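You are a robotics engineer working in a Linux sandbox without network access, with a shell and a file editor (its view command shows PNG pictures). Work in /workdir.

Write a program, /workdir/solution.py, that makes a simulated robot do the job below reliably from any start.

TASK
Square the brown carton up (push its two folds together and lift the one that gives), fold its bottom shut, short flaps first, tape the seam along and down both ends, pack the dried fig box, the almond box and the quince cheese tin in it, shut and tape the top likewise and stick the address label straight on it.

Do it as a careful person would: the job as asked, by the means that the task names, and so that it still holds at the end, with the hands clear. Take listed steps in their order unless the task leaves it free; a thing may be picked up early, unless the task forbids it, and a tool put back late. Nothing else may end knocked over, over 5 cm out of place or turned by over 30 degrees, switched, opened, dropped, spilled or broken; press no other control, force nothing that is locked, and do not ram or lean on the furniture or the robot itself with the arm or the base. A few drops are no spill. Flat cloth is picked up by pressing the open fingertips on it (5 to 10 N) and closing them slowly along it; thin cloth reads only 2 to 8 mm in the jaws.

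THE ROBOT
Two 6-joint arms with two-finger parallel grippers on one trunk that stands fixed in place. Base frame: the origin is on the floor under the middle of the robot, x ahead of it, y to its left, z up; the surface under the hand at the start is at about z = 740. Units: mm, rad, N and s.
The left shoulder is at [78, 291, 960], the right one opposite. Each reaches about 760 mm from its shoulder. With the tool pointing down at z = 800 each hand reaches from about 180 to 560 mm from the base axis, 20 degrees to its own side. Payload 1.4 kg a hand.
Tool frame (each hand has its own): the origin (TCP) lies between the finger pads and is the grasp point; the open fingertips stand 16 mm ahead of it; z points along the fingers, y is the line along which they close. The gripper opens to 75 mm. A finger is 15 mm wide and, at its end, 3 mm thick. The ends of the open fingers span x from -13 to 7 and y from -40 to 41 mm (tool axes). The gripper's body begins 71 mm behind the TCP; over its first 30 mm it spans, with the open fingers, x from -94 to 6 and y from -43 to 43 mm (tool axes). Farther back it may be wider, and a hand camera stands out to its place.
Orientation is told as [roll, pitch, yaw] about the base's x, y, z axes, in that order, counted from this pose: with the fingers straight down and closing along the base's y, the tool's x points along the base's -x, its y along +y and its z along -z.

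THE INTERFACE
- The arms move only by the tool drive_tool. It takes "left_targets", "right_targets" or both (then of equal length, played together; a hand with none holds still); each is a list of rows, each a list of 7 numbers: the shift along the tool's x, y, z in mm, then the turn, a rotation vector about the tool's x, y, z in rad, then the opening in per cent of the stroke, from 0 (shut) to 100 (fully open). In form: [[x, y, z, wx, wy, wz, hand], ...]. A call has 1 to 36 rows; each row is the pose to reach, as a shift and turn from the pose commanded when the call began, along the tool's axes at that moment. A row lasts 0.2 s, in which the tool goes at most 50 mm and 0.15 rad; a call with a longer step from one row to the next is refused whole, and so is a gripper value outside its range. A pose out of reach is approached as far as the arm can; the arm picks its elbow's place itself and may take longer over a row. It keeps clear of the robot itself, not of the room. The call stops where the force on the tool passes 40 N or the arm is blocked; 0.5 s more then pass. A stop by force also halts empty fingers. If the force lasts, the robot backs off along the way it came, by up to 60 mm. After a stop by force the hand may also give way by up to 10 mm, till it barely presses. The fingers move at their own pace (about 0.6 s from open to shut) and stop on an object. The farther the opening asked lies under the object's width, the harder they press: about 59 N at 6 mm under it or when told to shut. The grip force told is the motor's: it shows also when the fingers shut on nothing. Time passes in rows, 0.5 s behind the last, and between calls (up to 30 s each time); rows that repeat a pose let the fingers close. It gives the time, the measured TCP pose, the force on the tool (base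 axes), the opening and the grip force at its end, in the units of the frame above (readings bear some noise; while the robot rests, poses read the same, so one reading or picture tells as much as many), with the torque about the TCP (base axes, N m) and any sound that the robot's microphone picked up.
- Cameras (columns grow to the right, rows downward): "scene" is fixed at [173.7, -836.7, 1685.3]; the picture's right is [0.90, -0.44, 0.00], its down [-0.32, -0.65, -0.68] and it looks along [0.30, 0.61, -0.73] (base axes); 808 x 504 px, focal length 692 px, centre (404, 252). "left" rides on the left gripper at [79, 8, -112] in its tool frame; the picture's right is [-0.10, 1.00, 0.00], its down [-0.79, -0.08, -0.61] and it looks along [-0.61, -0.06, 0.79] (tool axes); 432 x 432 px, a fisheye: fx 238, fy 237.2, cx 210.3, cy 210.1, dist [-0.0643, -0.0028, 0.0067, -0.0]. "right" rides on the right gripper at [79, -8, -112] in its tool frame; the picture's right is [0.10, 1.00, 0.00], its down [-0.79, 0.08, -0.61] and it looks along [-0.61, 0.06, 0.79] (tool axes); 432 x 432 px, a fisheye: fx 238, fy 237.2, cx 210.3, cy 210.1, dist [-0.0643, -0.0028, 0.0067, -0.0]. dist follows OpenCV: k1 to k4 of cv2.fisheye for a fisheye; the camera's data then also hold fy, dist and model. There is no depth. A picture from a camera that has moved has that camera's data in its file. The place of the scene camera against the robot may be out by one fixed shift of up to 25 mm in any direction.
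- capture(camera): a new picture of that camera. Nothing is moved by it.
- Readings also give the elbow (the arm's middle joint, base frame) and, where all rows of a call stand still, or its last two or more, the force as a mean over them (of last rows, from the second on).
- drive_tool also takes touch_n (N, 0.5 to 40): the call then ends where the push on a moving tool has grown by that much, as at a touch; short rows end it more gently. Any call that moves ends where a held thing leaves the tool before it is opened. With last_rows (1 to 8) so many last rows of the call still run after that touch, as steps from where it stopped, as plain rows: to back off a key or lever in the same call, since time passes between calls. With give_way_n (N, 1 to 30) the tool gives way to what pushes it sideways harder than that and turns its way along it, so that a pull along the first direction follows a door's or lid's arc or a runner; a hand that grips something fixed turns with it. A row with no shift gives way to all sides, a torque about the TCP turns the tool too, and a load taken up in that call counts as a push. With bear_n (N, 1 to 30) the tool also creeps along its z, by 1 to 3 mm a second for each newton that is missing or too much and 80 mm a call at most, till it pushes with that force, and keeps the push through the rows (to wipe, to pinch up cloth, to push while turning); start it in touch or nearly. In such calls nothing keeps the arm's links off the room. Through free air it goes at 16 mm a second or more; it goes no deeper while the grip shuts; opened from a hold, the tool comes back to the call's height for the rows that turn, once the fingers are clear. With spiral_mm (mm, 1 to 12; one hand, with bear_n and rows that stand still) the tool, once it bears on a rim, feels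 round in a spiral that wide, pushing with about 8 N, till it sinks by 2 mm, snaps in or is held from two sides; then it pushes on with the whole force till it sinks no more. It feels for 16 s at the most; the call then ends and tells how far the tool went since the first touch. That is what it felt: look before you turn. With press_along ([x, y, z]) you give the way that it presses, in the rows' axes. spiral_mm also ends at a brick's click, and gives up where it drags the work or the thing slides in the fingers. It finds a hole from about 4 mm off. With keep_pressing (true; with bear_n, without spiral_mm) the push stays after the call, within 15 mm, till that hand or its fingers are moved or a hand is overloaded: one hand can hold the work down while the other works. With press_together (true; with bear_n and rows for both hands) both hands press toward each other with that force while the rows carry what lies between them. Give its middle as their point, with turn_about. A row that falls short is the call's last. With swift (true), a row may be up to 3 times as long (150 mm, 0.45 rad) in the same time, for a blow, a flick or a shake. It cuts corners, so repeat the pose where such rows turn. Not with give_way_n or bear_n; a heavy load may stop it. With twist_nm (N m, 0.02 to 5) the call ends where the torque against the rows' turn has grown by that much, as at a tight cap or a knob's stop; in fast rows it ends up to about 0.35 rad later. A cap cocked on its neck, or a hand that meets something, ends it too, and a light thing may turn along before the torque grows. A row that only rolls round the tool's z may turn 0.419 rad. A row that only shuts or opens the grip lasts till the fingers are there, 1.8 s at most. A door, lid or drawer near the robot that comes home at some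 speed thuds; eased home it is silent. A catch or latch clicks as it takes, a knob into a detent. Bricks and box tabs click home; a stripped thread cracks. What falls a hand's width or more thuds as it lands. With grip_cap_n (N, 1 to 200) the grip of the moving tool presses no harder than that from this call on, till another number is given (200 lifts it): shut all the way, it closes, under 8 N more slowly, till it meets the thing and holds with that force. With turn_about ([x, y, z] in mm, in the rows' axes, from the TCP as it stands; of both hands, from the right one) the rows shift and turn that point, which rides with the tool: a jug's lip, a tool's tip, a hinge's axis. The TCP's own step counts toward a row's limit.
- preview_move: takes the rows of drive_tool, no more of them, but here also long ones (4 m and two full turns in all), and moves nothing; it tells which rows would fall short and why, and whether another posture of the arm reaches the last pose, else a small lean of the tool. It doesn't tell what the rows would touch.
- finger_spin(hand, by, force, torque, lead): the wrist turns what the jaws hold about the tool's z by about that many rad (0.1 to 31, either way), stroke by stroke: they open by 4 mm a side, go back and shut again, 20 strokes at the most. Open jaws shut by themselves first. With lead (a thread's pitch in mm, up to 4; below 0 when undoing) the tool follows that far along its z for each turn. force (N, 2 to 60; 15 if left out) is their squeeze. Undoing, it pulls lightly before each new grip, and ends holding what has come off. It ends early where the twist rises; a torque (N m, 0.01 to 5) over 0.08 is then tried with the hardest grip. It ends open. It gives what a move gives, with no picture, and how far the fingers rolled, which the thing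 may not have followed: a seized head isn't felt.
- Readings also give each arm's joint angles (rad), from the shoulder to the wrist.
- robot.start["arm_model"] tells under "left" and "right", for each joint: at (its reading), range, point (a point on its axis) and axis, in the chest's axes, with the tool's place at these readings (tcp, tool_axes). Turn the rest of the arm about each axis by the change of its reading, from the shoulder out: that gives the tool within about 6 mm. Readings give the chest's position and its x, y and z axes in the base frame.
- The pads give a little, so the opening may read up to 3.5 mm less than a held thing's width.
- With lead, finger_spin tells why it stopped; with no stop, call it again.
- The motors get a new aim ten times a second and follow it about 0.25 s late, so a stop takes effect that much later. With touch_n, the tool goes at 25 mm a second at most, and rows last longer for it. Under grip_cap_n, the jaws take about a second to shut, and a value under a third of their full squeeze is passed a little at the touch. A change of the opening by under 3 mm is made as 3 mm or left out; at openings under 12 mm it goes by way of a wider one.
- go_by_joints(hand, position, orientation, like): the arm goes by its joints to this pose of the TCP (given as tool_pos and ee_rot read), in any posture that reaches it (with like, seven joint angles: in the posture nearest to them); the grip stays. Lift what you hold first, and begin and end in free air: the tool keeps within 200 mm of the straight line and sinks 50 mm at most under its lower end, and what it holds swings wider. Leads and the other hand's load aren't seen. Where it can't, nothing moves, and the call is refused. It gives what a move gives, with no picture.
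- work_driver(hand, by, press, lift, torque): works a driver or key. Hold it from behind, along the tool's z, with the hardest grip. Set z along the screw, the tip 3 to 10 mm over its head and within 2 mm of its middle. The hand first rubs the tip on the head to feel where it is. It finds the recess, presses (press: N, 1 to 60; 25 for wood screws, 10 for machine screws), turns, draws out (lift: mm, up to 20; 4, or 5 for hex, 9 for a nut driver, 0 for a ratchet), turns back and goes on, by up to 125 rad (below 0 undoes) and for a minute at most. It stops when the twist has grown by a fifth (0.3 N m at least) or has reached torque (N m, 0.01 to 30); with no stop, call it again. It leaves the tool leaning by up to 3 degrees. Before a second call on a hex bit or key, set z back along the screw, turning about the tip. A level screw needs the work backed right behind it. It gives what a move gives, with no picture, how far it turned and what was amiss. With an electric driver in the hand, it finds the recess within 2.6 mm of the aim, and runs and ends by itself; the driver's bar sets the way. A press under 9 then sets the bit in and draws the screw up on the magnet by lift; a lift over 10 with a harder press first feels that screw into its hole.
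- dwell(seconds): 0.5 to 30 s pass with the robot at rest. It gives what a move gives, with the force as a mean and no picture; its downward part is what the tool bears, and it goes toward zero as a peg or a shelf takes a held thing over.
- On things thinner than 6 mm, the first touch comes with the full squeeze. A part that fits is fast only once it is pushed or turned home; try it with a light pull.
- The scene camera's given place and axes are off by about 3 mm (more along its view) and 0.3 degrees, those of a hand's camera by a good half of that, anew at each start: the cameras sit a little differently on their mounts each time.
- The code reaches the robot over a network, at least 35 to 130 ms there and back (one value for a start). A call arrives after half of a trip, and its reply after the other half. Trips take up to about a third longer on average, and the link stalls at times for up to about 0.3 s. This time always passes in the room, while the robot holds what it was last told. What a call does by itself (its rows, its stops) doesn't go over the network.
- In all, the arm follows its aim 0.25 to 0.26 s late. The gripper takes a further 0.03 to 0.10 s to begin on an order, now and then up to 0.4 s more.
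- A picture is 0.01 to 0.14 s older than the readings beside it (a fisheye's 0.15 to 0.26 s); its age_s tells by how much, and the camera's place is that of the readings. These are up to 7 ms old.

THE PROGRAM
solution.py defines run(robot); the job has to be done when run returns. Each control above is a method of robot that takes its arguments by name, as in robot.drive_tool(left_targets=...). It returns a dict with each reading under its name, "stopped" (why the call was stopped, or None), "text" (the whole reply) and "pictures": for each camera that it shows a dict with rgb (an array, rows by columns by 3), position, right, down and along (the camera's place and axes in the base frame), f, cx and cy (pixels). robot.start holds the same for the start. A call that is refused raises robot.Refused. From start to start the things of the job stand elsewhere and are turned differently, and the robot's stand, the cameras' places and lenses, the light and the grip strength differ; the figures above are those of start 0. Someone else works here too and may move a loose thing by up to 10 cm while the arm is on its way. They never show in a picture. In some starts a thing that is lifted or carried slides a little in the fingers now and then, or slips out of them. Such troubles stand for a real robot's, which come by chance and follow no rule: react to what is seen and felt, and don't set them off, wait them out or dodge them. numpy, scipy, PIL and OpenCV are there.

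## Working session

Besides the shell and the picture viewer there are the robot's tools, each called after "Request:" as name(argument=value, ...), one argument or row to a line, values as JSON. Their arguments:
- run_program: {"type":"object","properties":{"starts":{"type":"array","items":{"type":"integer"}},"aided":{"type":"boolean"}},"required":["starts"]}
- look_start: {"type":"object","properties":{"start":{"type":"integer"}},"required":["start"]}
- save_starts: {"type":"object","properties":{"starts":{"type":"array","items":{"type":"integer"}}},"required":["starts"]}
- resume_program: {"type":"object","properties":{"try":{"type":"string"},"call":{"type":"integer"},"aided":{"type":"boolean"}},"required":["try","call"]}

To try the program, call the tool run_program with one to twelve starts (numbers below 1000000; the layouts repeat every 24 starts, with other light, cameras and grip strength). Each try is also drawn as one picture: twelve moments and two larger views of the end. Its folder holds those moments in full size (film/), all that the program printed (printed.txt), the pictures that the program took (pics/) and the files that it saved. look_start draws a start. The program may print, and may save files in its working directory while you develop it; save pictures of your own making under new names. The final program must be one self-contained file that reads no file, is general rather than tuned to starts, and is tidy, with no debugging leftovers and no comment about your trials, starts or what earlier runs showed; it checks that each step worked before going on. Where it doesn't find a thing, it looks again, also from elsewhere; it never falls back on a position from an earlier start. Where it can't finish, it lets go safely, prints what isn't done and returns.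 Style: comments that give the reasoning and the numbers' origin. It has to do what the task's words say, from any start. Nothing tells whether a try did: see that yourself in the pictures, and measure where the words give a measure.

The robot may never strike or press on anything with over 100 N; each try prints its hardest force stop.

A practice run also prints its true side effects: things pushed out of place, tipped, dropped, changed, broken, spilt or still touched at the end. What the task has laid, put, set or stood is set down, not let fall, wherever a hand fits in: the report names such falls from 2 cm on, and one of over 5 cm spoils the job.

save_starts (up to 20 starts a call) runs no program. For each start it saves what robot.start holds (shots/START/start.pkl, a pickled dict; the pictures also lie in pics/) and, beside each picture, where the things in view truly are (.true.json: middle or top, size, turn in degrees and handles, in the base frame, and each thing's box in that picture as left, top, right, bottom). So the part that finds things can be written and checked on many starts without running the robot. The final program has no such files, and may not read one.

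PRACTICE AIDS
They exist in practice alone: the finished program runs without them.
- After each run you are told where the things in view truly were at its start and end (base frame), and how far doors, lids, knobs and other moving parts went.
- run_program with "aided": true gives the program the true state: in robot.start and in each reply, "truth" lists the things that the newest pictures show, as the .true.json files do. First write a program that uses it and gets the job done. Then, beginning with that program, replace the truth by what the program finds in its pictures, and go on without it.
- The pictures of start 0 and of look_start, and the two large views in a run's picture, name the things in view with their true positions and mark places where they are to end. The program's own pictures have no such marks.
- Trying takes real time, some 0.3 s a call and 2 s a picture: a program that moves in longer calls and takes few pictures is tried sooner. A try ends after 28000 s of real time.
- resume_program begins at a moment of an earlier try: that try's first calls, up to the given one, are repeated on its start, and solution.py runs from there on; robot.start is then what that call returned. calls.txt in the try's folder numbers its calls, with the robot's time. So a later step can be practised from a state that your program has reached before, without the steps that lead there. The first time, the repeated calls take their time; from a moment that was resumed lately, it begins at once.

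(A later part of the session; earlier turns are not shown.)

```bash
cd /workdir && cat src/h_flaps.py src/f_look.py
```

```text
# ---------------------------------------------------------------- folding the flaps

TIP_END = vec(-2, 0, 16)      # middle of the shut fingertips' end face


def spring_back(angle):
    """Where a flap comes to rest after it was bent this far (measured from 50 to 155 degrees)."""
    return max(0.62 * (angle - 10 * DEG), 0)


def flap_hold(c, wall, side, angle=0.0, lean=52 * DEG, off=40, radius=55):
    """A grip on an open flap, 20 mm deep, from a hand that leans along it: upright, it would be out of reach."""
    _, along, out, _ = c.wall(wall)
    edge = c.R[:, 2] * np.cos(angle) - out * np.sin(angle)
    return to(c.on_flap(wall, angle, radius, -BOARD / 2) + along * side * off,
              axes(-edge * np.cos(lean) - along * side * np.sin(lean), along * side))


def grip_flap(rig, hand, way):
    rig.move(hand, way, speed=10)
    rig.move(hand, to(gap=0), hold=4)
    rig.arm[hand].width = BOARD
    rig.check_grip(hand, 'flap')


def leave_flap(rig, hand, gap=40):
    rig.arm[hand].empty()
    rig.move(hand, to(gap=gap), hold=2)
    rig.move(hand, backed(rig.arm[hand].aim, 60), speed=14, hold=1)


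@persistent
def shift_open(rig, place, within=12):
    """Moves the standing carton by one of its long flaps, unless it is within so many mm of the place."""
    def ways(wall, side, lean):
        c, (xy, yaw) = rig.carton, place
        path = [flap_hold(c.moved(c.p[:2] + (xy - c.p[:2]) * t, c.yaw + wrap(yaw - c.yaw) * t), wall, side,
                          c.flaps[UP, wall], lean) for t in np.linspace(0, 1, 5)]
        return [backed(path[0], 60, 45), *path, backed(path[-1], 60)]

    if stands_at(rig.carton, place, within):
        return
    options = lambda hand: [(abs(lean - 52) / 100 + abs(rig.carton.flaps[UP, wall]) / 2, wall, SIDE[hand], lean * DEG)
                            for wall, lean in product(('far', 'near'), (40, 52, 64))]
    plans = {h: rig.choose(h, options(h), ways, list(rig.things.values()), 45, other=False) for h in HANDS}
    hand = max(HANDS, key=lambda h: plans[h][0])
    how = plans[hand][1]
    rig.rest(OTHER[hand])
    rig.arm[hand].spot = NOTHING
    rig.come(hand, ways(*how)[0])
    confirm(rig, hand)
    path = ways(*how)[1:-1]
    grip_flap(rig, hand, path[0])
    # Lifted by 5 mm the wall hardly rubs, and the carton keeps its shape; the soft wrist's lag is then made up for.
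    rig.move(hand, *[to(p + 5 * Z, R) for p, R, *_ in path], speed=12, turn=0.08, hold=1)
    rig.carton = rig.carton.moved(*place)
    rig.move(hand, to(path[-1][0] - rig.miss(hand) * (1, 1, 0)), speed=6, hold=1)
    leave_flap(rig, hand)
    if not stands_at(look(rig, hand), place, 20):
        raise Retry('the carton does not go to its place')


def crease(rig, hand, wall):
    """Folds a flap inward with the fingertips on its edge.

    A push on its face would slide the empty carton away. Pressing down on the edge folds it with a force that the
    table takes, and adds the friction for the 1.2 N inward that get it started.
    """
    long = wall in ('near', 'far')

    def way(angle, lean, pitch, camera, off, lift=0.0, down=0.0, inward=0.0):
        _, along, out, _ = rig.carton.wall(wall)
        lean = min(lean + angle / 5, max(lean, 20 * DEG))
        R = rot(out * pitch) @ axes(-Z * np.cos(lean) - out * np.sin(lean), camera * out)
        return tip_at(rig.carton.on_flap(wall, angle, FLAP) + along * off + lift * Z, R, TIP_END, 0, -down * Z - inward * out)

    # The tips' end face holds best on the edge when the hand leans outward a little.
    first = rig.carton.flaps[UP, wall]
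    options = [(abs(lean - 14) / 120 + abs(pitch) / 150 + abs(off) / 1500, lean * DEG, pitch * DEG, camera, off)
               for lean, pitch, camera, off in product(range(-26, 27, 5), range(-24, 25, 6), (1, -1),
                                                       (0, -35, 35, -70, 70) if long else (0, -25, 25))]
    # Forces measured on a long flap; a short one needs 0.8 of them.
    down = lambda a: (1.0 if long else 0.8) * np.interp(a / DEG, [0, 35, 60, 90], [9, 9, 7.5, 4.5])
    inward = lambda a: np.interp(a / DEG, [0, 15, 60, 90], [0, 1.2, 0.5, 0])
    plan = lambda *o: [way(first, *o, lift=12)] + [way(a, *o, down=down(a)) for a in np.linspace(first, SQUARE, 4)]
    giving = [(UP, w) for w in WALLS if w == wall or rig.carton.flaps[UP, w] > 30 * DEG]
    rig.rest(OTHER[hand])
    rig.arm[hand].spot = TIP_END
    how = rig.choose(hand, options, plan, rig.room(giving), 0)[1]
    rig.come(hand, way(first, *how, lift=12))
    first = confirm(rig, hand).flaps[UP, wall]
    rig.touched.add(wall)
    rig.move(hand, way(first, *how, lift=8), way(first, *how, lift=4), speed=5, hold=1)
    rig.settle(hand)
    rig.move(hand, way(first, *how, lift=0))
    arc = np.linspace(first, SQUARE, max(int((SQUARE - first) / (7 * DEG)), 6) + 2)
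    for part in np.split(arc, (1, 3, 5, 7)):
        rig.move(hand, *[way(a, *how, down=down(a), inward=inward(a)) for a in part], speed=6, hold=1)
        # Too low, the tips have missed the edge; too high, the flap is stuck and they drag the carton along.
        if abs(rig.miss(hand)[2]) > 13:
            raise Retry(f'the {wall} flap does not fold')
    rest = spring_back(SQUARE)
    rig.move(hand, way(80 * DEG, *how, down=2), way((SQUARE + rest) / 2, *how, lift=3), way(rest, *how, lift=8),
             way(rest, *how, lift=25), speed=10, hold=1)
    rig.carton = rig.carton.bent(wall, rest)
    look(rig, hand)


def overbend(rig, hand, wall):
    """Bends a creased short flap on to 150 degrees, so that it comes to rest level and the long ones pass over it.

    One finger pushes it down while the other stands outside the wall; shutting them then leaves the carton in place.
    """
    def way(height, inside, gap, lean, off, down=0.0):
        middle, along, out, _ = rig.carton.wall(wall)
        R = axes(-Z * np.cos(lean) + along * np.sin(lean), -along)
        return tip_at(middle + Z * (CREASE[wall] + height) + along * off - out * (inside - gap / 2), R, TIP, gap, -down * Z)

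    options = [(abs(lean - 4) / 100, lean * DEG, off) for lean, off in product(range(0, 21, 4), range(-40, -9, 5))]
    plan = lambda *o: [way(62, 38, 52, *o), way(-35, 38, 52, *o, 3)]
    rig.rest(OTHER[hand])
    rig.arm[hand].spot = TIP
    how = rig.choose(hand, options, plan, rig.room([(UP, wall), wall]), 52, room=10)[1]
    rig.come(hand, way(62, 38, 52, *how))
    # The push sets in where the finger meets the flap.
    meets = 38 / np.tan(np.clip(confirm(rig, hand).flaps[UP, wall], 35 * DEG, SQUARE))
    rig.touched.add(wall)
    rig.move(hand, way(meets + 5, 38, 52, *how), way(meets - 12, 38, 52, *how, 5), way(-15, 38, 52, *how, 5.5),
             way(-35, 38, 42, *how, 3), speed=7, hold=1)
    rig.move(hand, *[way(-35, gap - 2, gap, *how, 2) for gap in np.linspace(42, 20, 5)[1:]], hold=3)
    rig.wait(20)              # held for so long, the crease springs back by some 10 degrees less
    rig.move(hand, way(-33, 28, 34, *how, 2), way(-20, 34, 44, *how, 1), way(25, 34, 44, *how), speed=10, hold=1)
    rig.carton = rig.carton.bent(wall, SQUARE)
    look(rig, hand)


@persistent
def fold_short(rig, wall, place):
    """Each hand folds the short flap on its own side."""
    shift_open(rig, place, 30)
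    if rig.carton.flaps[UP, wall] < 41 * DEG:
        crease(rig, wall, wall)
    if 41 * DEG < rig.carton.flaps[UP, wall] < 82 * DEG:
        overbend(rig, wall, wall)
    if rig.carton.flaps[UP, wall] < 82 * DEG:
        raise Retry(f'the {wall} flap does not stay down')
    rig.carton = rig.carton.bent(wall, min(rig.carton.flaps[UP, wall], 95 * DEG))       # it creeps back to that


def bend_long(rig, wall):
    """Bends a long flap down in a grip at its end. The push downward keeps the light carton from tipping."""
    def way(angle, side, lean, off, last, down=0.0):
        p, R, *_ = flap_hold(rig.carton, wall, side, angle, lean, off, 60)
        return to(p, R, None, -down * Z)

    first = rig.carton.flaps[UP, wall]
    plan = lambda *o: ([backed(way(first, *o), 55), backed(way(spring_back(o[-1]), *o), 60)]
                       + [way(a, *o, 8) for a in np.linspace(first, o[-1], 5)])
    options = lambda hand: [((85 - last) / 40 + abs(lean - 60) / 200, SIDE[hand], lean * DEG, off, last * DEG)
                            for lean, off, last in product(range(45, 81, 5), (70, 85), range(65, 86, 5))]
    boxes = rig.room([(UP, w) for w in (wall, 'left', 'right')])
    for hand in HANDS:
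        rig.arm[hand].spot = NOTHING
    plans = {h: rig.choose(h, options(h), plan, boxes, 10, room=3, other=False) for h in HANDS}
    hand = max(HANDS, key=lambda h: plans[h][0] + plans[h][1][-1])
    how = plans[hand][1]
    rig.rest(OTHER[hand])
    rig.come(hand, backed(way(first, *how), 55, 40))
    first = confirm(rig, hand).flaps[UP, wall]
    rig.touched.add(wall)
    grip_flap(rig, hand, way(first, *how))
    rig.move(hand, *[way(a, *how, 8) for a in np.linspace(first, how[-1], 10)], speed=8, turn=0.06, hold=1)
    rig.wait(15)
    rest = spring_back(how[-1])
    rig.move(hand, *[way(a, *how, down) for a, down in zip(np.linspace(how[-1], rest, 4), (6, 4, 2, 0))], speed=8)
    rig.carton = rig.carton.bent(wall, rest)
    leave_flap(rig, hand, 20)
    look(rig, hand)


@persistent
def fold_long(rig, wall, place):
    """Creases a long flap so that it rests leaning inward. Behind the far one no fingertip reaches its edge."""
    shift_open(rig, place, 20)
    if wall == 'near':
        crease(rig, 'right', wall)
    else:
        bend_long(rig, wall)
    if rig.carton.flaps[UP, wall] < (40 if wall == 'near' else 30) * DEG:
        raise Retry(f'the {wall} flap does not stay folded')


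def seam(c):
    """Middle of the lid, and as rows the directions along the seam (leftward), across it (to the robot), and up."""
    along = level(c.yaw + np.pi / 2)
    return c.p + Z * LID, np.array([along, np.cross(Z, along), Z])


def hold_shut(rig):
    """The open left hand comes down on both long flaps and stays, leaning away from where the tape begins."""
    spot = vec(6, 0, 16)

    def way(at, lean, twist, height, gap=None, down=0.0, share=0.0):
        """share: 1 is midway between the flaps' edges as they stand, 0 on the seam."""
        c, (middle, (along, across, _)) = rig.carton, seam(rig.carton)
        off = share * FLAP / 2 * (np.sin(c.flaps[UP, 'far']) - np.sin(c.flaps[UP, 'near']))
        R = Rz(twist) @ axes(-Z * np.cos(lean) - along * np.sin(lean), along)
        return tip_at(middle + along * at + across * off + Z * height, R, spot, gap, -down * Z)

    options = [(abs(at - 50) / 200 + abs(lean - 30) / 40 + twist / 60, at, lean * DEG, twist * DEG)
               for at, lean, twist in product((35, 50, 65, 80), (26, 30, 33, 36), (0, 8, 16, 24))]
    rig.arm['left'].spot = spot
    how = rig.choose('left', options, lambda *o: [way(*o, 70), way(*o, 0, down=14)], list(rig.things.values()), 72, other=False)[1]
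    rig.come('left', way(*how, 70, 72, share=1))
    c = confirm(rig, 'left')
    rig.touched |= {'near', 'far'}
    if min(c.flaps[UP, 'near'], c.flaps[UP, 'far']) < 70 * DEG:
        rig.move('left', way(*how, 62, share=1), way(*how, 46, share=1), speed=8)
        rig.move('left', way(*how, 34, down=6, share=0.5), way(*how, 20, 60, 11), way(*how, 8, 40, 13), speed=4)
    else:
        rig.move('left', way(*how, 25, 40), way(*how, 2), speed=8)
    rig.move('left', way(*how, 0, down=14), speed=4, hold=2)
    if abs(rig.miss('left')[2] + 4) > 9:      # the reading runs 0.3 mm a newton ahead of the tips
        raise Retry('the long flaps do not go down')
    rig.carton = rig.carton.bent('near', SQUARE).bent('far', SQUARE)


# ---------------------------------------------------------------- looking

# Postures that see the table's middle with each joint at widely different angles, which tells their errors apart.
# The last one looks at the arm's own side.
SURVEY = np.array([[0.81, 0.85, 0.87, 1.3, 1.89, 0.57], [0.05, -0.24, 2.65, 0.05, 0.96, 1.11],
                   [0.08, 0.9, 1.1, 1.32, 0.95, 1.65], [0.13, 0.53, 1.26, 1.32, 0.96, -1.5],
                   [1.04, 0.29, 2.01, 0.54, 2.02, -1.7], [1.14, 0.45, 1.91, 1.12, 2.49, -0.48],
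                   [-0.15, 0.0, 1.75, 1.0, 1.5, 0.0]])
OWNER = {'fig': 'left', 'almond': 'left', 'label': 'left', 'leaflet': 'right', 'tin': 'right', 'gun': 'right'}


def snap(rig, hand, of_held=False):
    """A picture from where the hand is. What the hands hold is masked out, unless the picture is of that."""
    arm, data = rig.arm[hand], rig.robot.capture(camera=hand)['pictures'][hand]
    R = camera_axes(data) @ arm.fixing[1].T
    reading = ik(hand, data['position'] - R @ arm.fixing[0], R)[0] - PLAY * arm.sense
    balls = [(*arm_balls(h, rig.posture(h), rig.opening(h), None if of_held else rig.arm[h].held), rig.arm[h].shift) for h in HANDS]
    return Picture(data, arm, reading, (np.vstack([c + shift for c, _, shift in balls]), np.concatenate([r for _, r, _ in balls])))


def view(rig, hand, target, side, distance):
    """A picture of the target, from as near to this side and distance as the arm allows."""
    # The fingers fill the lower half of the picture, so the target is put 20 degrees above its middle.
    arm, sight = rig.arm[hand], vec(-np.sin(18 * DEG), 0, np.cos(18 * DEG))
    wish = axes(-unit(side), Z + 0.3 * unit(mount(hand) - target) * vec(1, 1, 0))
    gap = arm.gap if arm.width else OPEN

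    def plan(a, b, roll, scale):
        ray = wish @ rot(vec(a, b, 0)) @ Rz(roll)
        R = ray @ axes(sight, X).T
        return [to(target - ray[:, 2] * distance * scale - R @ arm.fixing[0], R, gap)]

    options = [(np.hypot(a, b) / 120 + abs(roll) / 900 + abs(scale - 1), a * DEG, b * DEG, roll * DEG, scale)
               for a, b, roll, scale in product(range(-45, 46, 15), range(-45, 46, 15), range(-180, 180, 45), (1, 0.8, 1.2))]
    rig.travel(hand, *plan(*rig.choose(hand, options, plan, rig.room(), gap, room=25)[1]))
    rig.wait(0.5)
    return snap(rig, hand)


def survey(rig):
    """Calibrates the arms and finds everything. Till then the hands keep above 90 mm and away from the back."""
    rig.things = {'low': Box((600, 0, TABLE), np.eye(3), (900, 1400, 180)), 'back': Box((900, 0, 800), np.eye(3), (520, 1400, 460))}
    rig.travel('left', to(*fk('left', SURVEY[-1])))
    for aside in (0, 0.2, -0.2):
        pictures = []
        for hand in ('right', 'left'):
            for q in SURVEY:
                rig.travel(hand, to(*rig.arm[hand].pose(q + vec(aside, 0, 0, 0, 0, 0)), OPEN))
                rig.wait(0.5)
                pictures.append(snap(rig, hand))
            rig.arm[hand].wood = np.median([picture.table_colour() for picture in pictures[-len(SURVEY):]], 0)
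        rig.carton = calibrate_on_carton(rig.arm, pictures)
        for hand in HANDS:
            rig.arm[hand].aim = rig.at(hand)
        if rig.carton:
            break
    else:
        raise GiveUp('the flat carton was not found')
    rig.table = table_top(pictures)
    found = {name: locate([picture for picture in pictures if picture.hand == OWNER[name]], name) for name in KINDS}
    for name in KINDS:
        found[name] = found[name] or locate([picture for picture in pictures if picture.hand != OWNER[name]], name)
        if not found[name] and name != 'leaflet':
            found[name] = search(rig, OWNER[name], name, vec(480, 300 * SIDE[OWNER[name]], TABLE))
    found['leaflet'] = found['leaflet'] or rig.things['back']
    rig.things = found


def search(rig, hand, name, near):
    """Looks for a thing from above this place, then over the rest of the table."""
    side = SIDE[hand]
    for target in (near, vec(400, 400 * side, TABLE), vec(620, 300 * side, TABLE), vec(480, 0, TABLE)):
        thing = locate([view(rig, hand, target, vec(-0.3, 0, 1), 290)], name)
        if thing:
            return thing
    raise GiveUp(f'the {name} was not found')


def find(rig, hand, name):
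    """Finds a thing anew from where the hand is. The step begins again if it no longer lies as planned for."""
    last = rig.things[name]
    thing = locate([snap(rig, hand)], name, last)
    if not thing:
        way = to(*rig.arm[hand].aim, rig.arm[hand].gap)
        thing = search(rig, hand, name, last.p)
    else:
        way = None
    turn = 0 if name == 'tin' else wrap(thing.yaw - last.yaw, 2 * np.pi if name == 'gun' else np.pi)
    rig.things[name] = thing.at(thing.p, last.yaw + turn)
    if norm(thing.p - last.p) > 20 or abs(turn) > 12 * DEG:
        raise Retry(f'the {name} keeps being moved')
    if way:
        rig.come(hand, way)
    return rig.things[name]


def look(rig, hand):
    """Finds the carton anew. A flap that is seen face on does not show its angle, so bent flaps take two views."""
    c, sightings = rig.carton, []
    for side in (vec(-0.45, 0.8 * SIDE[hand], 0.75), vec(-0.7, 0.1 * SIDE[hand], 1), vec(0, SIDE[hand], 0.7)):
        picture = view(rig, hand, c.p + 20 * Z, side, 360)
        fit = carton_in(picture, c, rig.touched) or fallen(picture, c)
        if fit:
            rig.carton = fit.carton
            sightings.append((picture, fit.carton.but(flaps=c.flaps)))
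        if len(sightings) > bool(rig.touched):
            break
    if not sightings:
        raise GiveUp('the carton was not found again')
    for wall in sorted(rig.touched):
        rig.carton = rig.carton.bent(wall, swing(sightings, wall))
        sightings = [(picture, k.but(flaps=rig.carton.flaps)) for picture, k in sightings]
    for picture, k in sightings[::-1] if rig.touched else ():
        rig.carton = refit(picture, k.but(flaps=rig.carton.flaps)).carton
    rig.touched = set()
    return rig.carton


def fallen(picture, c):
    """The carton in a picture if it has tipped over a long side, or None."""
    spread = [6, 6, 2, 0.012, 0.012, 0.04]
    turned = [c.but(R=c.R @ Ry(turn)).levelled() for turn in (SQUARE, -SQUARE, np.pi)]
    fit = max((search_carton(picture, k, 160, 0.6, 12, spread) for k in turned), key=lambda fit: fit.score)
    return fit if fit.matched > 60 and fit.share > 0.65 else None


def confirm(rig, hand):
    """The last look before a touch, from where the hand is: its camera then errs as its fingertips do.

    The step begins again if the carton no longer stands as planned for.
    """
    before, way = rig.carton, to(*rig.arm[hand].aim, rig.arm[hand].gap)
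    fit = carton_near(snap(rig, hand), before)
    c = rig.carton = fit.carton if fit else look(rig, hand)
    if norm(c.p - before.p) > 20 or norm(rotvec(c.R @ before.R.T)) > 8 * DEG:
        raise Retry('the carton keeps being moved')
    if not fit:
        rig.come(hand, way)
    return c
```

```bash
cd /workdir && cat src/e_find.py
```

```text
# ---------------------------------------------------------------- finding things

GOODS = {'fig': vec(100, 52, 36), 'almond': vec(85, 50, 34), 'tin': vec(52, 52, 44)}
LABEL = vec(114, 76, 0.2)


def ring(radius, height, count=36):
    out = Rz(np.arange(count) * 2 * np.pi / count)
    return out[..., 0] * radius + Z * height, out[..., 1] * radius * 2 * np.pi / count, []


def lines(*corners):
    """The edge points of a run of straight lines."""
    legs = [(a, b, int(norm(b - a) / 7)) for a, b in zip(corners, corners[1:])]
    return (np.vstack([a + np.outer((np.arange(n) + 0.5) / n, b - a) for a, b, n in legs]),
            np.vstack([np.tile((b - a) / n, (n, 1)) for a, b, n in legs]), [])


def solid(centre, size):
    return box_shape([Box(centre, np.eye(3), size)])


def joined(*shapes):
    points, tangents, solids = zip(*shapes)
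    return np.vstack(points), np.vstack(tangents), sum(solids, [])


def placed(shape, p, R):
    return p + shape[0] @ R.T, shape[1] @ R.T, [Box(p + R @ b.centre, R @ b.R, 2 * b.half) for b in shape[2]]


class Kind:
    """A thing's colour and outline in its own frame, the height of that frame as it stands, and the room it takes."""

    def __init__(self, colour, shape, height, turn, room):
        self.colour, self.shape, self.height, self.turn, self.room = colour, shape, TABLE + height, turn, room


# Sizes as measured in the pictures. `turn` is how far each way a thing has to be turned to try all its poses. The
# label's x points from its free end into the feeder; the gun's frame lies in its hub, with x to its front and z up.
KINDS = {
    'fig': Kind('purple', solid(NOTHING, GOODS['fig']), 18, SQUARE, (NOTHING, GOODS['fig'])),
    'almond': Kind('green', solid(NOTHING, GOODS['almond']), 17, SQUARE, (NOTHING, GOODS['almond'])),
    'tin': Kind('yellow', ring(26, 22, 24), 22, 0, (NOTHING, GOODS['tin'])),
    'label': Kind('white', lines(*(LABEL * (x, y, 0) / 2 for x, y in ((1, 1), (1, -1), (-1, -1), (-1, 1), (1, 1)))),
                  75, SQUARE, (vec(14, 0, -36), (144, 120, 78))),
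    'gun': Kind('red', joined(ring(37.5, 25), solid(vec(-125, -27.5, 0), (130, 22, 30))), 29, np.pi,
                (vec(-36.5, -10.5, 0), (310, 130, 58))),
    'leaflet': Kind('white', lines(vec(45, 210, 90), vec(0, 210, 0), vec(0, -210, 0), vec(45, -210, 90)), 1, 0.7,
                    (vec(97, 0, 132), (194, 420, 266))),
}


class Thing(Box):
    """The room that a thing on the table takes up, with the place p and the yaw of its own frame."""

    def __init__(self, name, p, yaw):
        centre, size = KINDS[name].room
        super().__init__(p + Rz(yaw) @ centre, Rz(yaw), size)
        self.name, self.p, self.yaw = name, p, yaw

    def at(self, p, yaw):
        return Thing(self.name, p, yaw)


def fit_thing(picture, name, p, R, spread=(6, 6, 1.5, 0.005, 0.005, 0.12), blur=4.0):
    kind = KINDS[name]
    fit = refine(picture, kind.colour, lambda x: placed(kind.shape, p + x[:3], rot(x[3:]) @ R), np.zeros(6), spread, blur)
    fit.pose = p + fit.x[:3], rot(fit.x[3:]) @ R
    return fit


def guesses(picture, name):
    """Poses of a thing on the table that roughly explain the patches of its colour."""
    kind = KINDS[name]
    if name == 'leaflet':     # it runs into the wall's white, so all of the table's back is searched
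        starts = [(vec(750, 0, kind.height), 260, 20)]
    else:
        top = kind.height + kind.shape[0][:, 2].mean()
        patches = [picture.onto(outline[::3, 0], top) for outline in picture.blobs(kind.colour)[:8]]
        starts = [(vec(*patch.mean(0)[:2], kind.height), 15, 5) for patch in patches
                  if 30 < np.ptp(patch, axis=0).max() < 190 and norm(patch.mean(0)[:2]) < 1000][:4]
    return [(p + vec(*x[:2], 0), Rz(x[2])) for p, reach, step in starts
            for x in sweep(picture, kind.colour, placed(kind.shape, p, np.eye(3)), p, reach, kind.turn, step, 2)]


def locate(pictures, name, last=None):
    """The thing where the pictures agree best, or None. last is where it was seen before."""
    kind = KINDS[name]
    known = [(vec(*last.p[:2], kind.height), last.R)] if last else []
    fits = [fit_thing(picture, name, *pose, blur=5) for picture in pictures for pose in known + guesses(picture, name)]
    fits = [fit for fit in fits if fit.matched > 0.3 * len(kind.shape[0]) / (3 if kind.shape[2] else 1) and fit.share > 0.6]
    if not fits:
        return None
    agree = lambda a: [b for b in fits if norm(a.pose[0] - b.pose[0]) < 15]
    best = max(max(map(agree, fits), key=lambda group: sum(fit.score for fit in group)), key=lambda fit: fit.score)
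    p, yaw = best.pose[0], heading(best.pose[1][:, 0])
    return Thing(name, p, yaw if name == 'gun' else wrap(yaw, np.pi))


def lying_flat(xy, yaw):
    """At yaw 0 the fold that gives is on the right, and the flaps of the end UP point to the robot."""
    return Carton(vec(*xy, TABLE + BOARD + SHORT / 2 * np.sin(FLAT)), Rz(yaw) @ Ry(-SQUARE), FLAT)


def fit_carton(picture, c, spread, blur=4.0):
    """spread: shift and turn, then the skew and the four upper flaps if they are to be fitted too."""
    def changed(x):
        x = np.r_[x, np.zeros(11 - len(x))]
        return Carton(c.p + x[:3], rot(x[3:6]) @ c.R, c.skew + x[6],
                      {**c.flaps, **{(UP, w): c.flaps[UP, w] + a for w, a in zip(WALLS, x[7:])}}, c.taped)

    fit = refine(picture, 'brown', lambda x: box_shape(changed(x).boxes()), np.zeros(len(spread)), spread, blur)
    fit.carton = changed(fit.x)
    return fit


def search_carton(picture, c, reach, turn, step, spread, count=3):
    """The best fit among the poses that a grid around c suggests."""
    grid = sweep(picture, 'brown', box_shape(c.boxes()), c.p, reach, turn, step, count)
    blur = 0.6 * step * picture.data['f'] / norm(c.p - picture.p)
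    return max((fit_carton(picture, c.but(p=c.p + vec(*x[:2], 0), R=Rz(x[2]) @ c.R), spread, max(blur, 3)) for x in grid),
               key=lambda fit: fit.score)


def swing(sightings, wall):
    """The angle of this upper flap that best fits the pictures, each of which comes with the carton as it shows it."""
    def score(picture, c, angle):
        points, tangents, flap = box_shape([c.bent(wall, angle).panels()[UP, wall]])
        seen = visible(picture, 'brown', points, tangents, c.boxes([(UP, wall)]) + flap)
        uv, normal, weight = picture.trace(points[seen], tangents[seen])
        return weight @ (np.exp(-picture.misses('brown', uv, normal)[1] / 8) - 0.35) - 2 * abs(angle - c.flaps[UP, wall])

    return max(np.arange(-15, 160, 3) * DEG, key=lambda angle: sum(score(*sighting, angle) for sighting in sightings))


def refit(picture, c):
    return fit_carton(picture, c, np.multiply(leeway(c, 0.06, 0.06), 0.6), 3)


def leeway(c, skew, flaps):
    """How far the carton may be off when it was last seen or set down. A shut or flat one keeps its shape."""
    rigid = min(c.flaps[UP, w] for w in WALLS) > 85 * DEG or c.skew < 2 * FLAT
    return [6, 6, 2, 0.012, 0.012, 0.04] + ([] if rigid else [skew] + [flaps] * 4)


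def carton_near(picture, c):
    """The carton in a close view, or None if it is not about where and as it was."""
    fit = fit_carton(picture, c.levelled(), leeway(c, 0.015, 0.03), 6)
    return fit if fit.matched > 50 and fit.share > 0.6 else None


def carton_in(picture, c, flaps=()):
    """The carton in a view of all of it, up to 11 cm from c, or None. The named flaps may stand at any angle."""
    c, shapes = c.levelled(), []
    if max(c.flaps.values()) < 60 * DEG:      # till a flap is folded in, nothing holds it square
        shapes = ([c.but(skew=skew * DEG) for skew in (72, 84, 96)] if c.R[2, 2] > 0.7 else
                  [c.raised(skew * DEG) for skew in (2, 25, 45, 65, 85)])
    fit = max((fit_carton(picture, k, leeway(k, 0.06, 0.06), 6) for k in [c] + shapes), key=lambda fit: fit.score)
    if fit.share < 0.72:
        wide = max((search_carton(picture, k, 110, 0.6, 10, leeway(k, 0.1, 0.06)) for k in [c] + shapes[1::3]),
                   key=lambda fit: fit.score)
        fit = wide if wide.score > 1.15 * max(fit.score, 0) + 5 else fit
    for wall in sorted(flaps):
        fit = refit(picture, fit.carton.bent(wall, swing([(picture, fit.carton)], wall)))
    return fit if fit.matched > 70 and fit.share > 0.55 else None


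# ---------------------------------------------------------------- calibration

# How far the readings are out, as found on the flat carton: joints, the arm's base, the camera's mount. The last
# row is what no such constant explains, and differs from posture to posture.
ERRORS = np.r_[vec(0.8, 0.8, 0.8, 4, 1.8, 1.8) * DEG, [10] * 3, [1.5] * 3, [0.2 * DEG] * 3]
SCATTER = vec(0.1, 0.12, 0.12, 0.2, 0.15, 0.12) * DEG
ROUGH = vec(15, 15, 15, 0.07, 0.07, 0.07)


CELL = 10
CELLS = np.moveaxis(np.mgrid[100:900:CELL, -900:900:CELL, TABLE:TABLE + 1], 0, -1)[:, :, 0]


def plan_view(pictures, colour):
    """For each cell of the table: the pictures that show this colour there, less those that show another."""
    votes = np.zeros(CELLS.shape[:2], np.float32)
    for picture in pictures:
        pixels = picture.pixels(picture.project(CELLS))
        steep = np.linalg.norm(CELLS - picture.p, axis=-1) < 3 * (picture.p[2] - TABLE)
        votes += (2.0 * picture.mask(colour)[pixels] - 1) * picture.free[pixels] * steep
    return votes


def flat_guess(pictures):
    """The flat carton's outline laid over the plan view where it covers most card."""
    votes, best = np.clip(plan_view(pictures, 'card'), -1, 1), []
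    near = np.moveaxis(np.mgrid[-23:24, -23:24, 0:1], 0, -1)[:, :, 0] * CELL
    for yaw in np.arange(0, 180, 5) * DEG:
        inside = Box(NOTHING, Rz(yaw), (2 * RIM, LONG + SHORT, 1)).distance(near) < 0
        cover = cv2.filter2D(votes, -1, inside.astype(np.float32), borderType=cv2.BORDER_CONSTANT)
        best.append((cover.max(), yaw, CELLS.reshape(-1, 3)[cover.argmax()]))
    cover, yaw, p = max(best, key=lambda item: item[0])
    return lying_flat(p[:2], yaw) if cover > 200 else None


def table_top(pictures):
    """The robot stands square to the table, so its edges are where the rows and columns of wooden cells end."""
    wood = plan_view(pictures, 'wood') > 1
    x = CELLS[wood.sum(1) > 25, 0, 0]
    y = CELLS[0, wood[CELLS[:, 0, 0] < 600].sum(0) > 6, 1]
    return Box(((x.min() + 1000) / 2, (y.min() + y.max()) / 2, TABLE), np.eye(3), (1000 - x.min(), np.ptp(y), 2000))


def good(fits):
    return [(picture, fit) for picture, fit in fits if fit.matched > 50 and fit.share > 0.5]


def calibrate(arms, sightings):
    """Finds both arms' reading errors from the flat carton's seeming poses. Returns it, and each picture's misfit."""
    whiten = []
    for picture, fit in sightings:
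        _, _, points, turns = chain(picture.hand, picture.reading)
        moves = np.c_[np.cross(turns, fit.carton.p - points), turns].T * SCATTER
        whiten.append(np.linalg.inv(np.linalg.cholesky(
            fit.covariance + moves @ moves.T + np.diag([0.5] * 3 + [3e-6] * 3))))
    first = max(sightings, key=lambda sighting: sighting[1].score)[1].carton

    def unpack(x):
        errors = {h: np.split(e * ERRORS, (6, 9)) for h, e in zip(HANDS, x[:30].reshape(2, 15))}
        return errors, lying_flat(first.p[:2] + 30 * x[30:32], first.yaw + 0.1 * x[32])

    def misfit(x):
        errors, c = unpack(x)
        rows = []
        for (picture, fit), W in zip(sightings, whiten):
            p, R = picture.place(*errors[picture.hand])
            turn = picture.R @ R.T
            rows.append(W @ np.r_[picture.p + turn @ (c.p - p) - fit.carton.p, cv2.Rodrigues(turn @ c.R @ fit.carton.R.T)[0][:, 0]])
        return np.array(rows)

    x, trust = np.zeros(33), np.ones((len(sightings), 1))
    for _ in range(3):        # a picture that was fitted wrongly loses its weight
        x = least_squares(lambda x: np.r_[(misfit(x) * trust).ravel(), x[:30]], x, max_nfev=4).x
        off = np.sqrt((misfit(x) ** 2).mean(1, keepdims=True))
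        trust = 1 / (1 + (off / max(2 * np.median(off), 2)) ** 2)
    errors, c = unpack(x)
    for hand in HANDS:
        arms[hand].offset, arms[hand].shift, arms[hand].eye = errors[hand]
    return c, off[:, 0]


def calibrate_on_carton(arms, pictures):
    """Calibrates both arms on the flat carton and returns it, or None if a hand has not seen enough of it."""
    guess = {h: flat_guess([picture for picture in pictures if picture.hand == h]) for h in HANDS}
    if None in guess.values():
        return None
    # Only the slots between its flaps tell one end from the other, so all pictures decide that together.
    yaw = {h: guess['right'].yaw + wrap(guess[h].yaw - guess['right'].yaw, np.pi) for h in HANDS}
    twins = [[(picture, search_carton(picture, lying_flat(guess[picture.hand].p[:2], yaw[picture.hand] + turn),
                                      40, 0.1, 10, ROUGH, 2)) for picture in pictures] for turn in (0, np.pi)]
    sightings = good(max(twins, key=lambda fits: sum(max(fit.score, 0) for _, fit in fits)))
    for spread in (ROUGH / 4, None):
        if min(sum(picture.hand == h for picture, _ in sightings) for h in HANDS) < 3:
            return None
        c, off = calibrate(arms, sightings)
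        for picture in pictures:
            picture.p, picture.R = picture.place(picture.arm.offset, picture.arm.shift, picture.arm.eye)
        if spread is not None:
            sightings = good([(picture, fit_carton(picture, c, spread, 5)) for picture in pictures])
    return c if np.median(off) < 2 else None
```

```bash
cd /workdir && cat src/j_turn.py src/k_pack.py src/l_label.py src/m_job.py dev/z3.py dev/b.sh
```

```text
# ---------------------------------------------------------------- turning the carton over

def tumble(rig):
    """Tips the carton a quarter turn away from the robot, pinched between the fingertips on its short walls.

    The pinched spot lies on the line from the lower far edge through the centre of gravity, so that the carton hangs
    by it with this edge down. The edge slides while the carton is raised and lowered, and sticks while it goes over
    the top; the hands roll along with it.
    """
    force, rise, fall = 5.5, -10 * DEG, 26 * DEG

    def pinched():
        """The spot, and its distance and angle from that edge. The shut flaps put the weight 11 mm off the middle."""
        c = rig.carton
        forward, corners = level(c.yaw), np.vstack([box.corners() for box in c.boxes()])
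        edge = c.p + forward * ((corners - c.p) @ forward).max() + Z * (TABLE - c.p[2])
        arm = 1.42 * (c.place(0, 0, -11) - edge)
        return edge + arm, norm(arm), np.arctan2(arm @ forward, arm[2])

    def state(y, turned):
        """The middle between the fingertips and the carton's yaw when it has turned this far."""
        (centre, radius, first), start = pinched(), rig.carton.yaw
        share = min(turned / (rise - first), 1)
        swing = radius * (np.sin(np.clip(first + turned, rise, fall)) - np.sin(rise))
        p = centre + (vec(400, y, 0) - centre) * share + X * swing
        return vec(p[0], p[1], TABLE + radius * np.cos(first + turned)), start * (1 - share)

    def way(hand, how, turned, off=0.0, push=0.0, bear=0.0):
        y, lean, roll = how
        p, turn = state(y, turned)
        out = level(turn + np.pi / 2) * SIDE[hand]
        # The tips only grip on an upright face while the fingers point less than 17 degrees downward.
        R = axes(level(turn) * np.sin(lean) - out * np.cos(lean) - Z * 0.17, -Z) @ Rz(SIDE[hand] * (roll - turned))
        return tip_at(p + out * (END + 2 + off), R, TIP_END, 0, Z * bear - out * push)

    def best(hand, y):
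        rig.arm[hand].spot = TIP_END
        options = [(lean / 200 + abs(roll - 45) / 400, (y, lean * DEG, roll * DEG))
                   for lean, roll in product(range(0, 46, 5), range(0, 91, 15))]
        plan = lambda o: [way(hand, o, a, 0, force) for a in angles[::2]] + [way(hand, o, a, 30) for a in angles[::12]]
        return rig.choose(hand, options, plan, list(rig.things.values()), 0, room=15, other=False)

    # It goes over the top straight ahead of the robot, or as much to the right as keeps the left hand off the feeder.
    angles = np.linspace(0, SQUARE, 13)
    y = max((-15, -40, -65), key=lambda y: min(best(hand, y)[0] for hand in HANDS) + y / 500)
    how = {hand: best(hand, y)[1][0] for hand in HANDS}
    both = lambda angles, *a: {h: [way(h, how[h], angle, *a) for angle in angles] for h in HANDS}
    for hand in HANDS:
        rig.come(hand, way(hand, how[hand], 0, 30))
    confirm(rig, 'right')
    rig.go(**both([0], 8), speed=10)
    rig.go(**both([0], -2), speed=3)
    rig.go(**both([0], -3, force), hold=1)
    for part, bear in zip(np.split(angles[1:], 4), (1.0, 0.3, 0.0, 0.5)):
        rig.go(**both(part, -3, force, bear), speed=9, turn=0.07, hold=1)
    rig.go(**both([SQUARE], -3, force, -0.5), hold=1)
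    rig.go(**both([SQUARE], 0))
    rig.go(**both([SQUARE], 30), speed=8, hold=1)
    c, turn = rig.carton, Ry(SQUARE) @ Rz(-rig.carton.yaw)
    rig.carton = c.but(p=state(y, SQUARE)[0] + turn @ (c.p - pinched()[0]), R=turn @ c.R)
    look(rig, 'right')


@persistent
def turn_over(rig):
    """Stands the carton on its taped end."""
    for _ in range(4):
        if rig.carton.R[2, 2] > -0.7:
            tumble(rig)
    c = rig.carton
    if c.R[2, 2] > -0.7:
        raise GiveUp('the carton does not turn over')
    rig.carton = standing(c.p[:2], c.yaw, True).but(skew=np.pi - c.skew)


# ---------------------------------------------------------------- the goods

# Where each is set down: across and along the carton, and the hand's tilt, which keeps it off the far wall. The tin
# stays 50 mm from the end, under the short flap's sweep. The near ones cannot be tilted, for the wrist's motor.
PLACES = {'fig': (37, -18, 20 * DEG), 'almond': (-20, -46, -DEG), 'tin': (-20, 29, -DEG)}
# Hand and camera are 203 mm long and only fit in, with 9 mm to spare, when leaning and this far off the middle.
PITCH, OFF_MIDDLE = 18 * DEG, 31


def packing_grip(name):
    return grip_on(GOODS[name], PITCH, 0 if name == 'tin' else OFF_MIDDLE + PLACES[name][1] * SIDE[OWNER[name]])


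@persistent
def pack(rig, name, place):
    """Sets one of the goods on the carton's floor, with the carton at this place."""
    hand, size, (across, along, tilt) = OWNER[name], GOODS[name], PLACES[name]
    arm, grip = rig.arm[hand], packing_grip(name)

    def way(height, gap=None):
        c = rig.carton
        # Above the rim, where the arm is at its longest, the hand leans toward the robot.
        R = c.R @ Ry(-np.interp(height, [45, 130], [tilt, 8 * DEG])) @ Rz(-SIDE[hand] * SQUARE)
        low = size[1] / 2 * abs(np.sin(tilt)) + size[2] / 2 * np.cos(tilt)
        p = c.place(np.interp(height, [45, 130], [across, 5]), along, 2 * BOARD - LID + low + height)
        return to(p + R @ arm.grip[0], R @ arm.grip[1], gap)

    if not stands_at(rig.carton, place, 20):
        put_back(rig, hand)
        shift_open(rig, place)
    if not arm.holding:
        set_aside(rig, name, rig.carton.boxes())
        rig.things[name], = rig.choose(hand, [(0, t) for t in both_ends(rig.things[name])], lambda t: down_to(t, grip),
                                       rig.room([name]), OPEN, other=False)[1]
        take(rig, hand, name, grip)
    rig.come(hand, way(200))
    measure_grip(rig, hand)
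    confirm(rig, hand)
    rig.move(hand, way(175), way(130), way(85), speed=12)
    rig.move(hand, way(45), speed=8, hold=1)
    rig.settle(hand)
    rig.check_grip(hand, name)
    rig.move(hand, way(4), speed=7, hold=1)
    way_out = [way(45), way(130), way(175)]
    arm.empty()
    rig.move(hand, to(gap=size[1] + 7), hold=3)
    del rig.things[name]
    rig.move(hand, *way_out, speed=12, hold=1)
    look(rig, hand)


# ---------------------------------------------------------------- the label

LABEL_PINCH = vec(-40, 0, 0)      # in its frame: 17 mm into the 23 mm that stand out over the feeder


def on_label(pose, dip, swing, camera, back=0.0, above=0.0, gap=None):
    """The fingers lie over and under the label's near end; pose is its middle and the way to its far end."""
    z = Rz(pose[1] + swing) @ vec(np.cos(dip), 0, -np.sin(dip))
    return tip_at(pose[0] + Rz(pose[1]) @ LABEL_PINCH - level(pose[1] + swing) * back + Z * above,
                  axes(z, camera * np.cross(Z, z)), TIP, gap)


@persistent
def stick_label(rig):
    """Puts the label on the far flap, as the leaflet shows, with its long side along the seam."""
    def goal():
        middle, (along, across, _) = seam(rig.carton)
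        return middle - across * 31, heading(-along)

    look(rig, 'right')
    rig.rest('right')
    view(rig, 'left', rig.things['label'].p, vec(-0.4, 0, 1), 200)
    label = find(rig, 'left', 'label')
    pose = label.p, label.yaw
    options = [(abs(dip - 15) / 100 + abs(swing) / 100, dip * DEG, swing * DEG, camera)
               for dip, swing, camera in product(range(5, 41, 5), range(-30, 31, 10), (1, -1))]
    lay = lambda height, *o: on_label(goal(), 14 * DEG, *o, np.sqrt(97 ** 2 - min(height, 45) ** 2) - 97, height)
    plan = lambda dip, *o: [on_label(pose, dip, *o, 45), on_label(pose, dip, *o), on_label(pose, dip, *o, 30, 50),
                            lay(70, *o), lay(25, *o)]
    dip, *how = rig.choose('left', options, plan, rig.room(['label']), 30)[1]
    rig.arm['left'].spot = TIP
    rig.come('left', on_label(pose, dip, *how, 45, 0, 30))
    rig.move('left', on_label(pose, dip, *how), speed=8, hold=1)
    rig.move('left', to(gap=0), hold=4)
    rig.move('left', on_label(pose, dip, *how, 5, 20), speed=5, hold=1)
    rig.move('left', on_label(pose, dip, *how, 30, 50), on_label(pose, dip, *how, 50, 100), speed=8, hold=1)
    rig.arm['left'].held = np.array([(0, 0, z, 40) for z in (40, 85)])
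    rig.come('left', lay(80, *how))
    view(rig, 'right', goal()[0] + Z * 40, Z - 0.7 * seam(rig.carton)[1][0], 240)
    confirm(rig, 'right')
    rig.move('left', *[lay(height, *how) for height in (50, 38, 26, 14)], speed=6, hold=1)
    rig.arm['left'].held = None
    middle, along = goal()[0], seam(rig.carton)[1][0]

    def dab(at, height, gap=None, down=0.0):
        return tip_at(middle + along * at + Z * height, axes(-Z + 0.45 * along, along), TIP, gap, -down * Z)

    rig.arm['right'].spot = TIP
    rig.come('right', dab(-35, 30, 45))
    rig.move('right', dab(-35, 0), dab(-35, -2, down=8), speed=6, hold=1)
    rig.move('left', to(gap=10), hold=3)
    rig.move('left', on_label(goal(), 14 * DEG, *how, 25, 17), on_label(goal(), 14 * DEG, *how, 60, 30), speed=6, hold=1)
    rig.rest('left')
    at = -35
    for new in (-50, -15, 5, 25, 48):
        rig.move('right', dab(at, 0), dab(at, 12), dab(new, 12), dab(new, 0), dab(new, -2, down=8), speed=6, hold=1)
        at = new
    rig.move('right', dab(at, 0), dab(at, 40), speed=10)
    view(rig, 'right', middle, vec(-0.3, -0.6, 1), 220)


# ---------------------------------------------------------------- the job

# The carton's places (x, y and yaw), chosen for the arms' reach.
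BOTTOM = vec(442, -80), 7 * DEG
LEFT_PACKS = vec(425, 20), -15 * DEG
TOP = vec(455, -97), 4 * DEG
STAGES=[('survey',lambda g:survey(g)),('open',lambda g:G.update(home=open_carton(g))),
 ('bshort',lambda g:[fold_short(g,w,BOTTOM) for w in('right','left')]),('blong',lambda g:[fold_long(g,w,BOTTOM) for w in('far','near')]),
 ('btape',lambda g:seal(g,BOTTOM)),('over',lambda g:turn_over(g)),
 ('packed',lambda g:(pack(g,'fig',LEFT_PACKS),pack(g,'almond',LEFT_PACKS),pack(g,'tin',TOP))),
 ('tshort',lambda g:[fold_short(g,w,TOP) for w in('right','left')]),('tlong',lambda g:[fold_long(g,w,TOP) for w in('far','near')]),
 ('ttape',lambda g:seal(g,TOP)),('label',lambda g:stick_label(g)),('done',lambda g:(return_gun(g,G['home']),g.rest(*HANDS)))]
def stages(g,last):
    names=[n for n,_ in STAGES]; more=getattr(g,'more',None) or dict(stage='survey' if g.carton else None)
    if more.get('home'): G['home']=Thing('gun',*more['home'])
    for n,f in STAGES[names.index(more['stage'])+1 if more['stage'] else 0:names.index(last)+1]:
        f(g); keep(g,n,dict(stage=n,home=G.get('home') and (G['home'].p,G['home'].yaw)))
#!/bin/bash
# usage: b.sh exp.py|stage [run mark]
cd /workdir
if [ -f "$1" ]; then cat src/[a-w]*.py dev/dev.py dev/z3.py $1 > solution.py; else (cat src/[a-w]*.py dev/dev.py dev/z3.py; echo "def exp(g): stages(g,'$1')") > solution.py; fi
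python3 - "$2" "$3" >> solution.py <<'G'
import sys,pickle,glob
st=None;n=0
if sys.argv[1]:
    run=glob.glob(f'/workdir/runs/{sys.argv[1]}' if 'start' in sys.argv[1] else f'/workdir/runs/{sys.argv[1]}*')[0]; d=pickle.load(open(run+'/log.pkl','rb'))
    _,n,st=[m for m in d['marks'] if m[0]==sys.argv[2]][-1]; print('resume',run.split('/')[-1],'call',n,file=sys.stderr)
import os; print(f'ST={st!r}\nN0={n}\nPEEK={os.environ.get("PEEK","").split()}')
G
python3 -c "import ast;ast.parse(open('/workdir/solution.py').read())"
```

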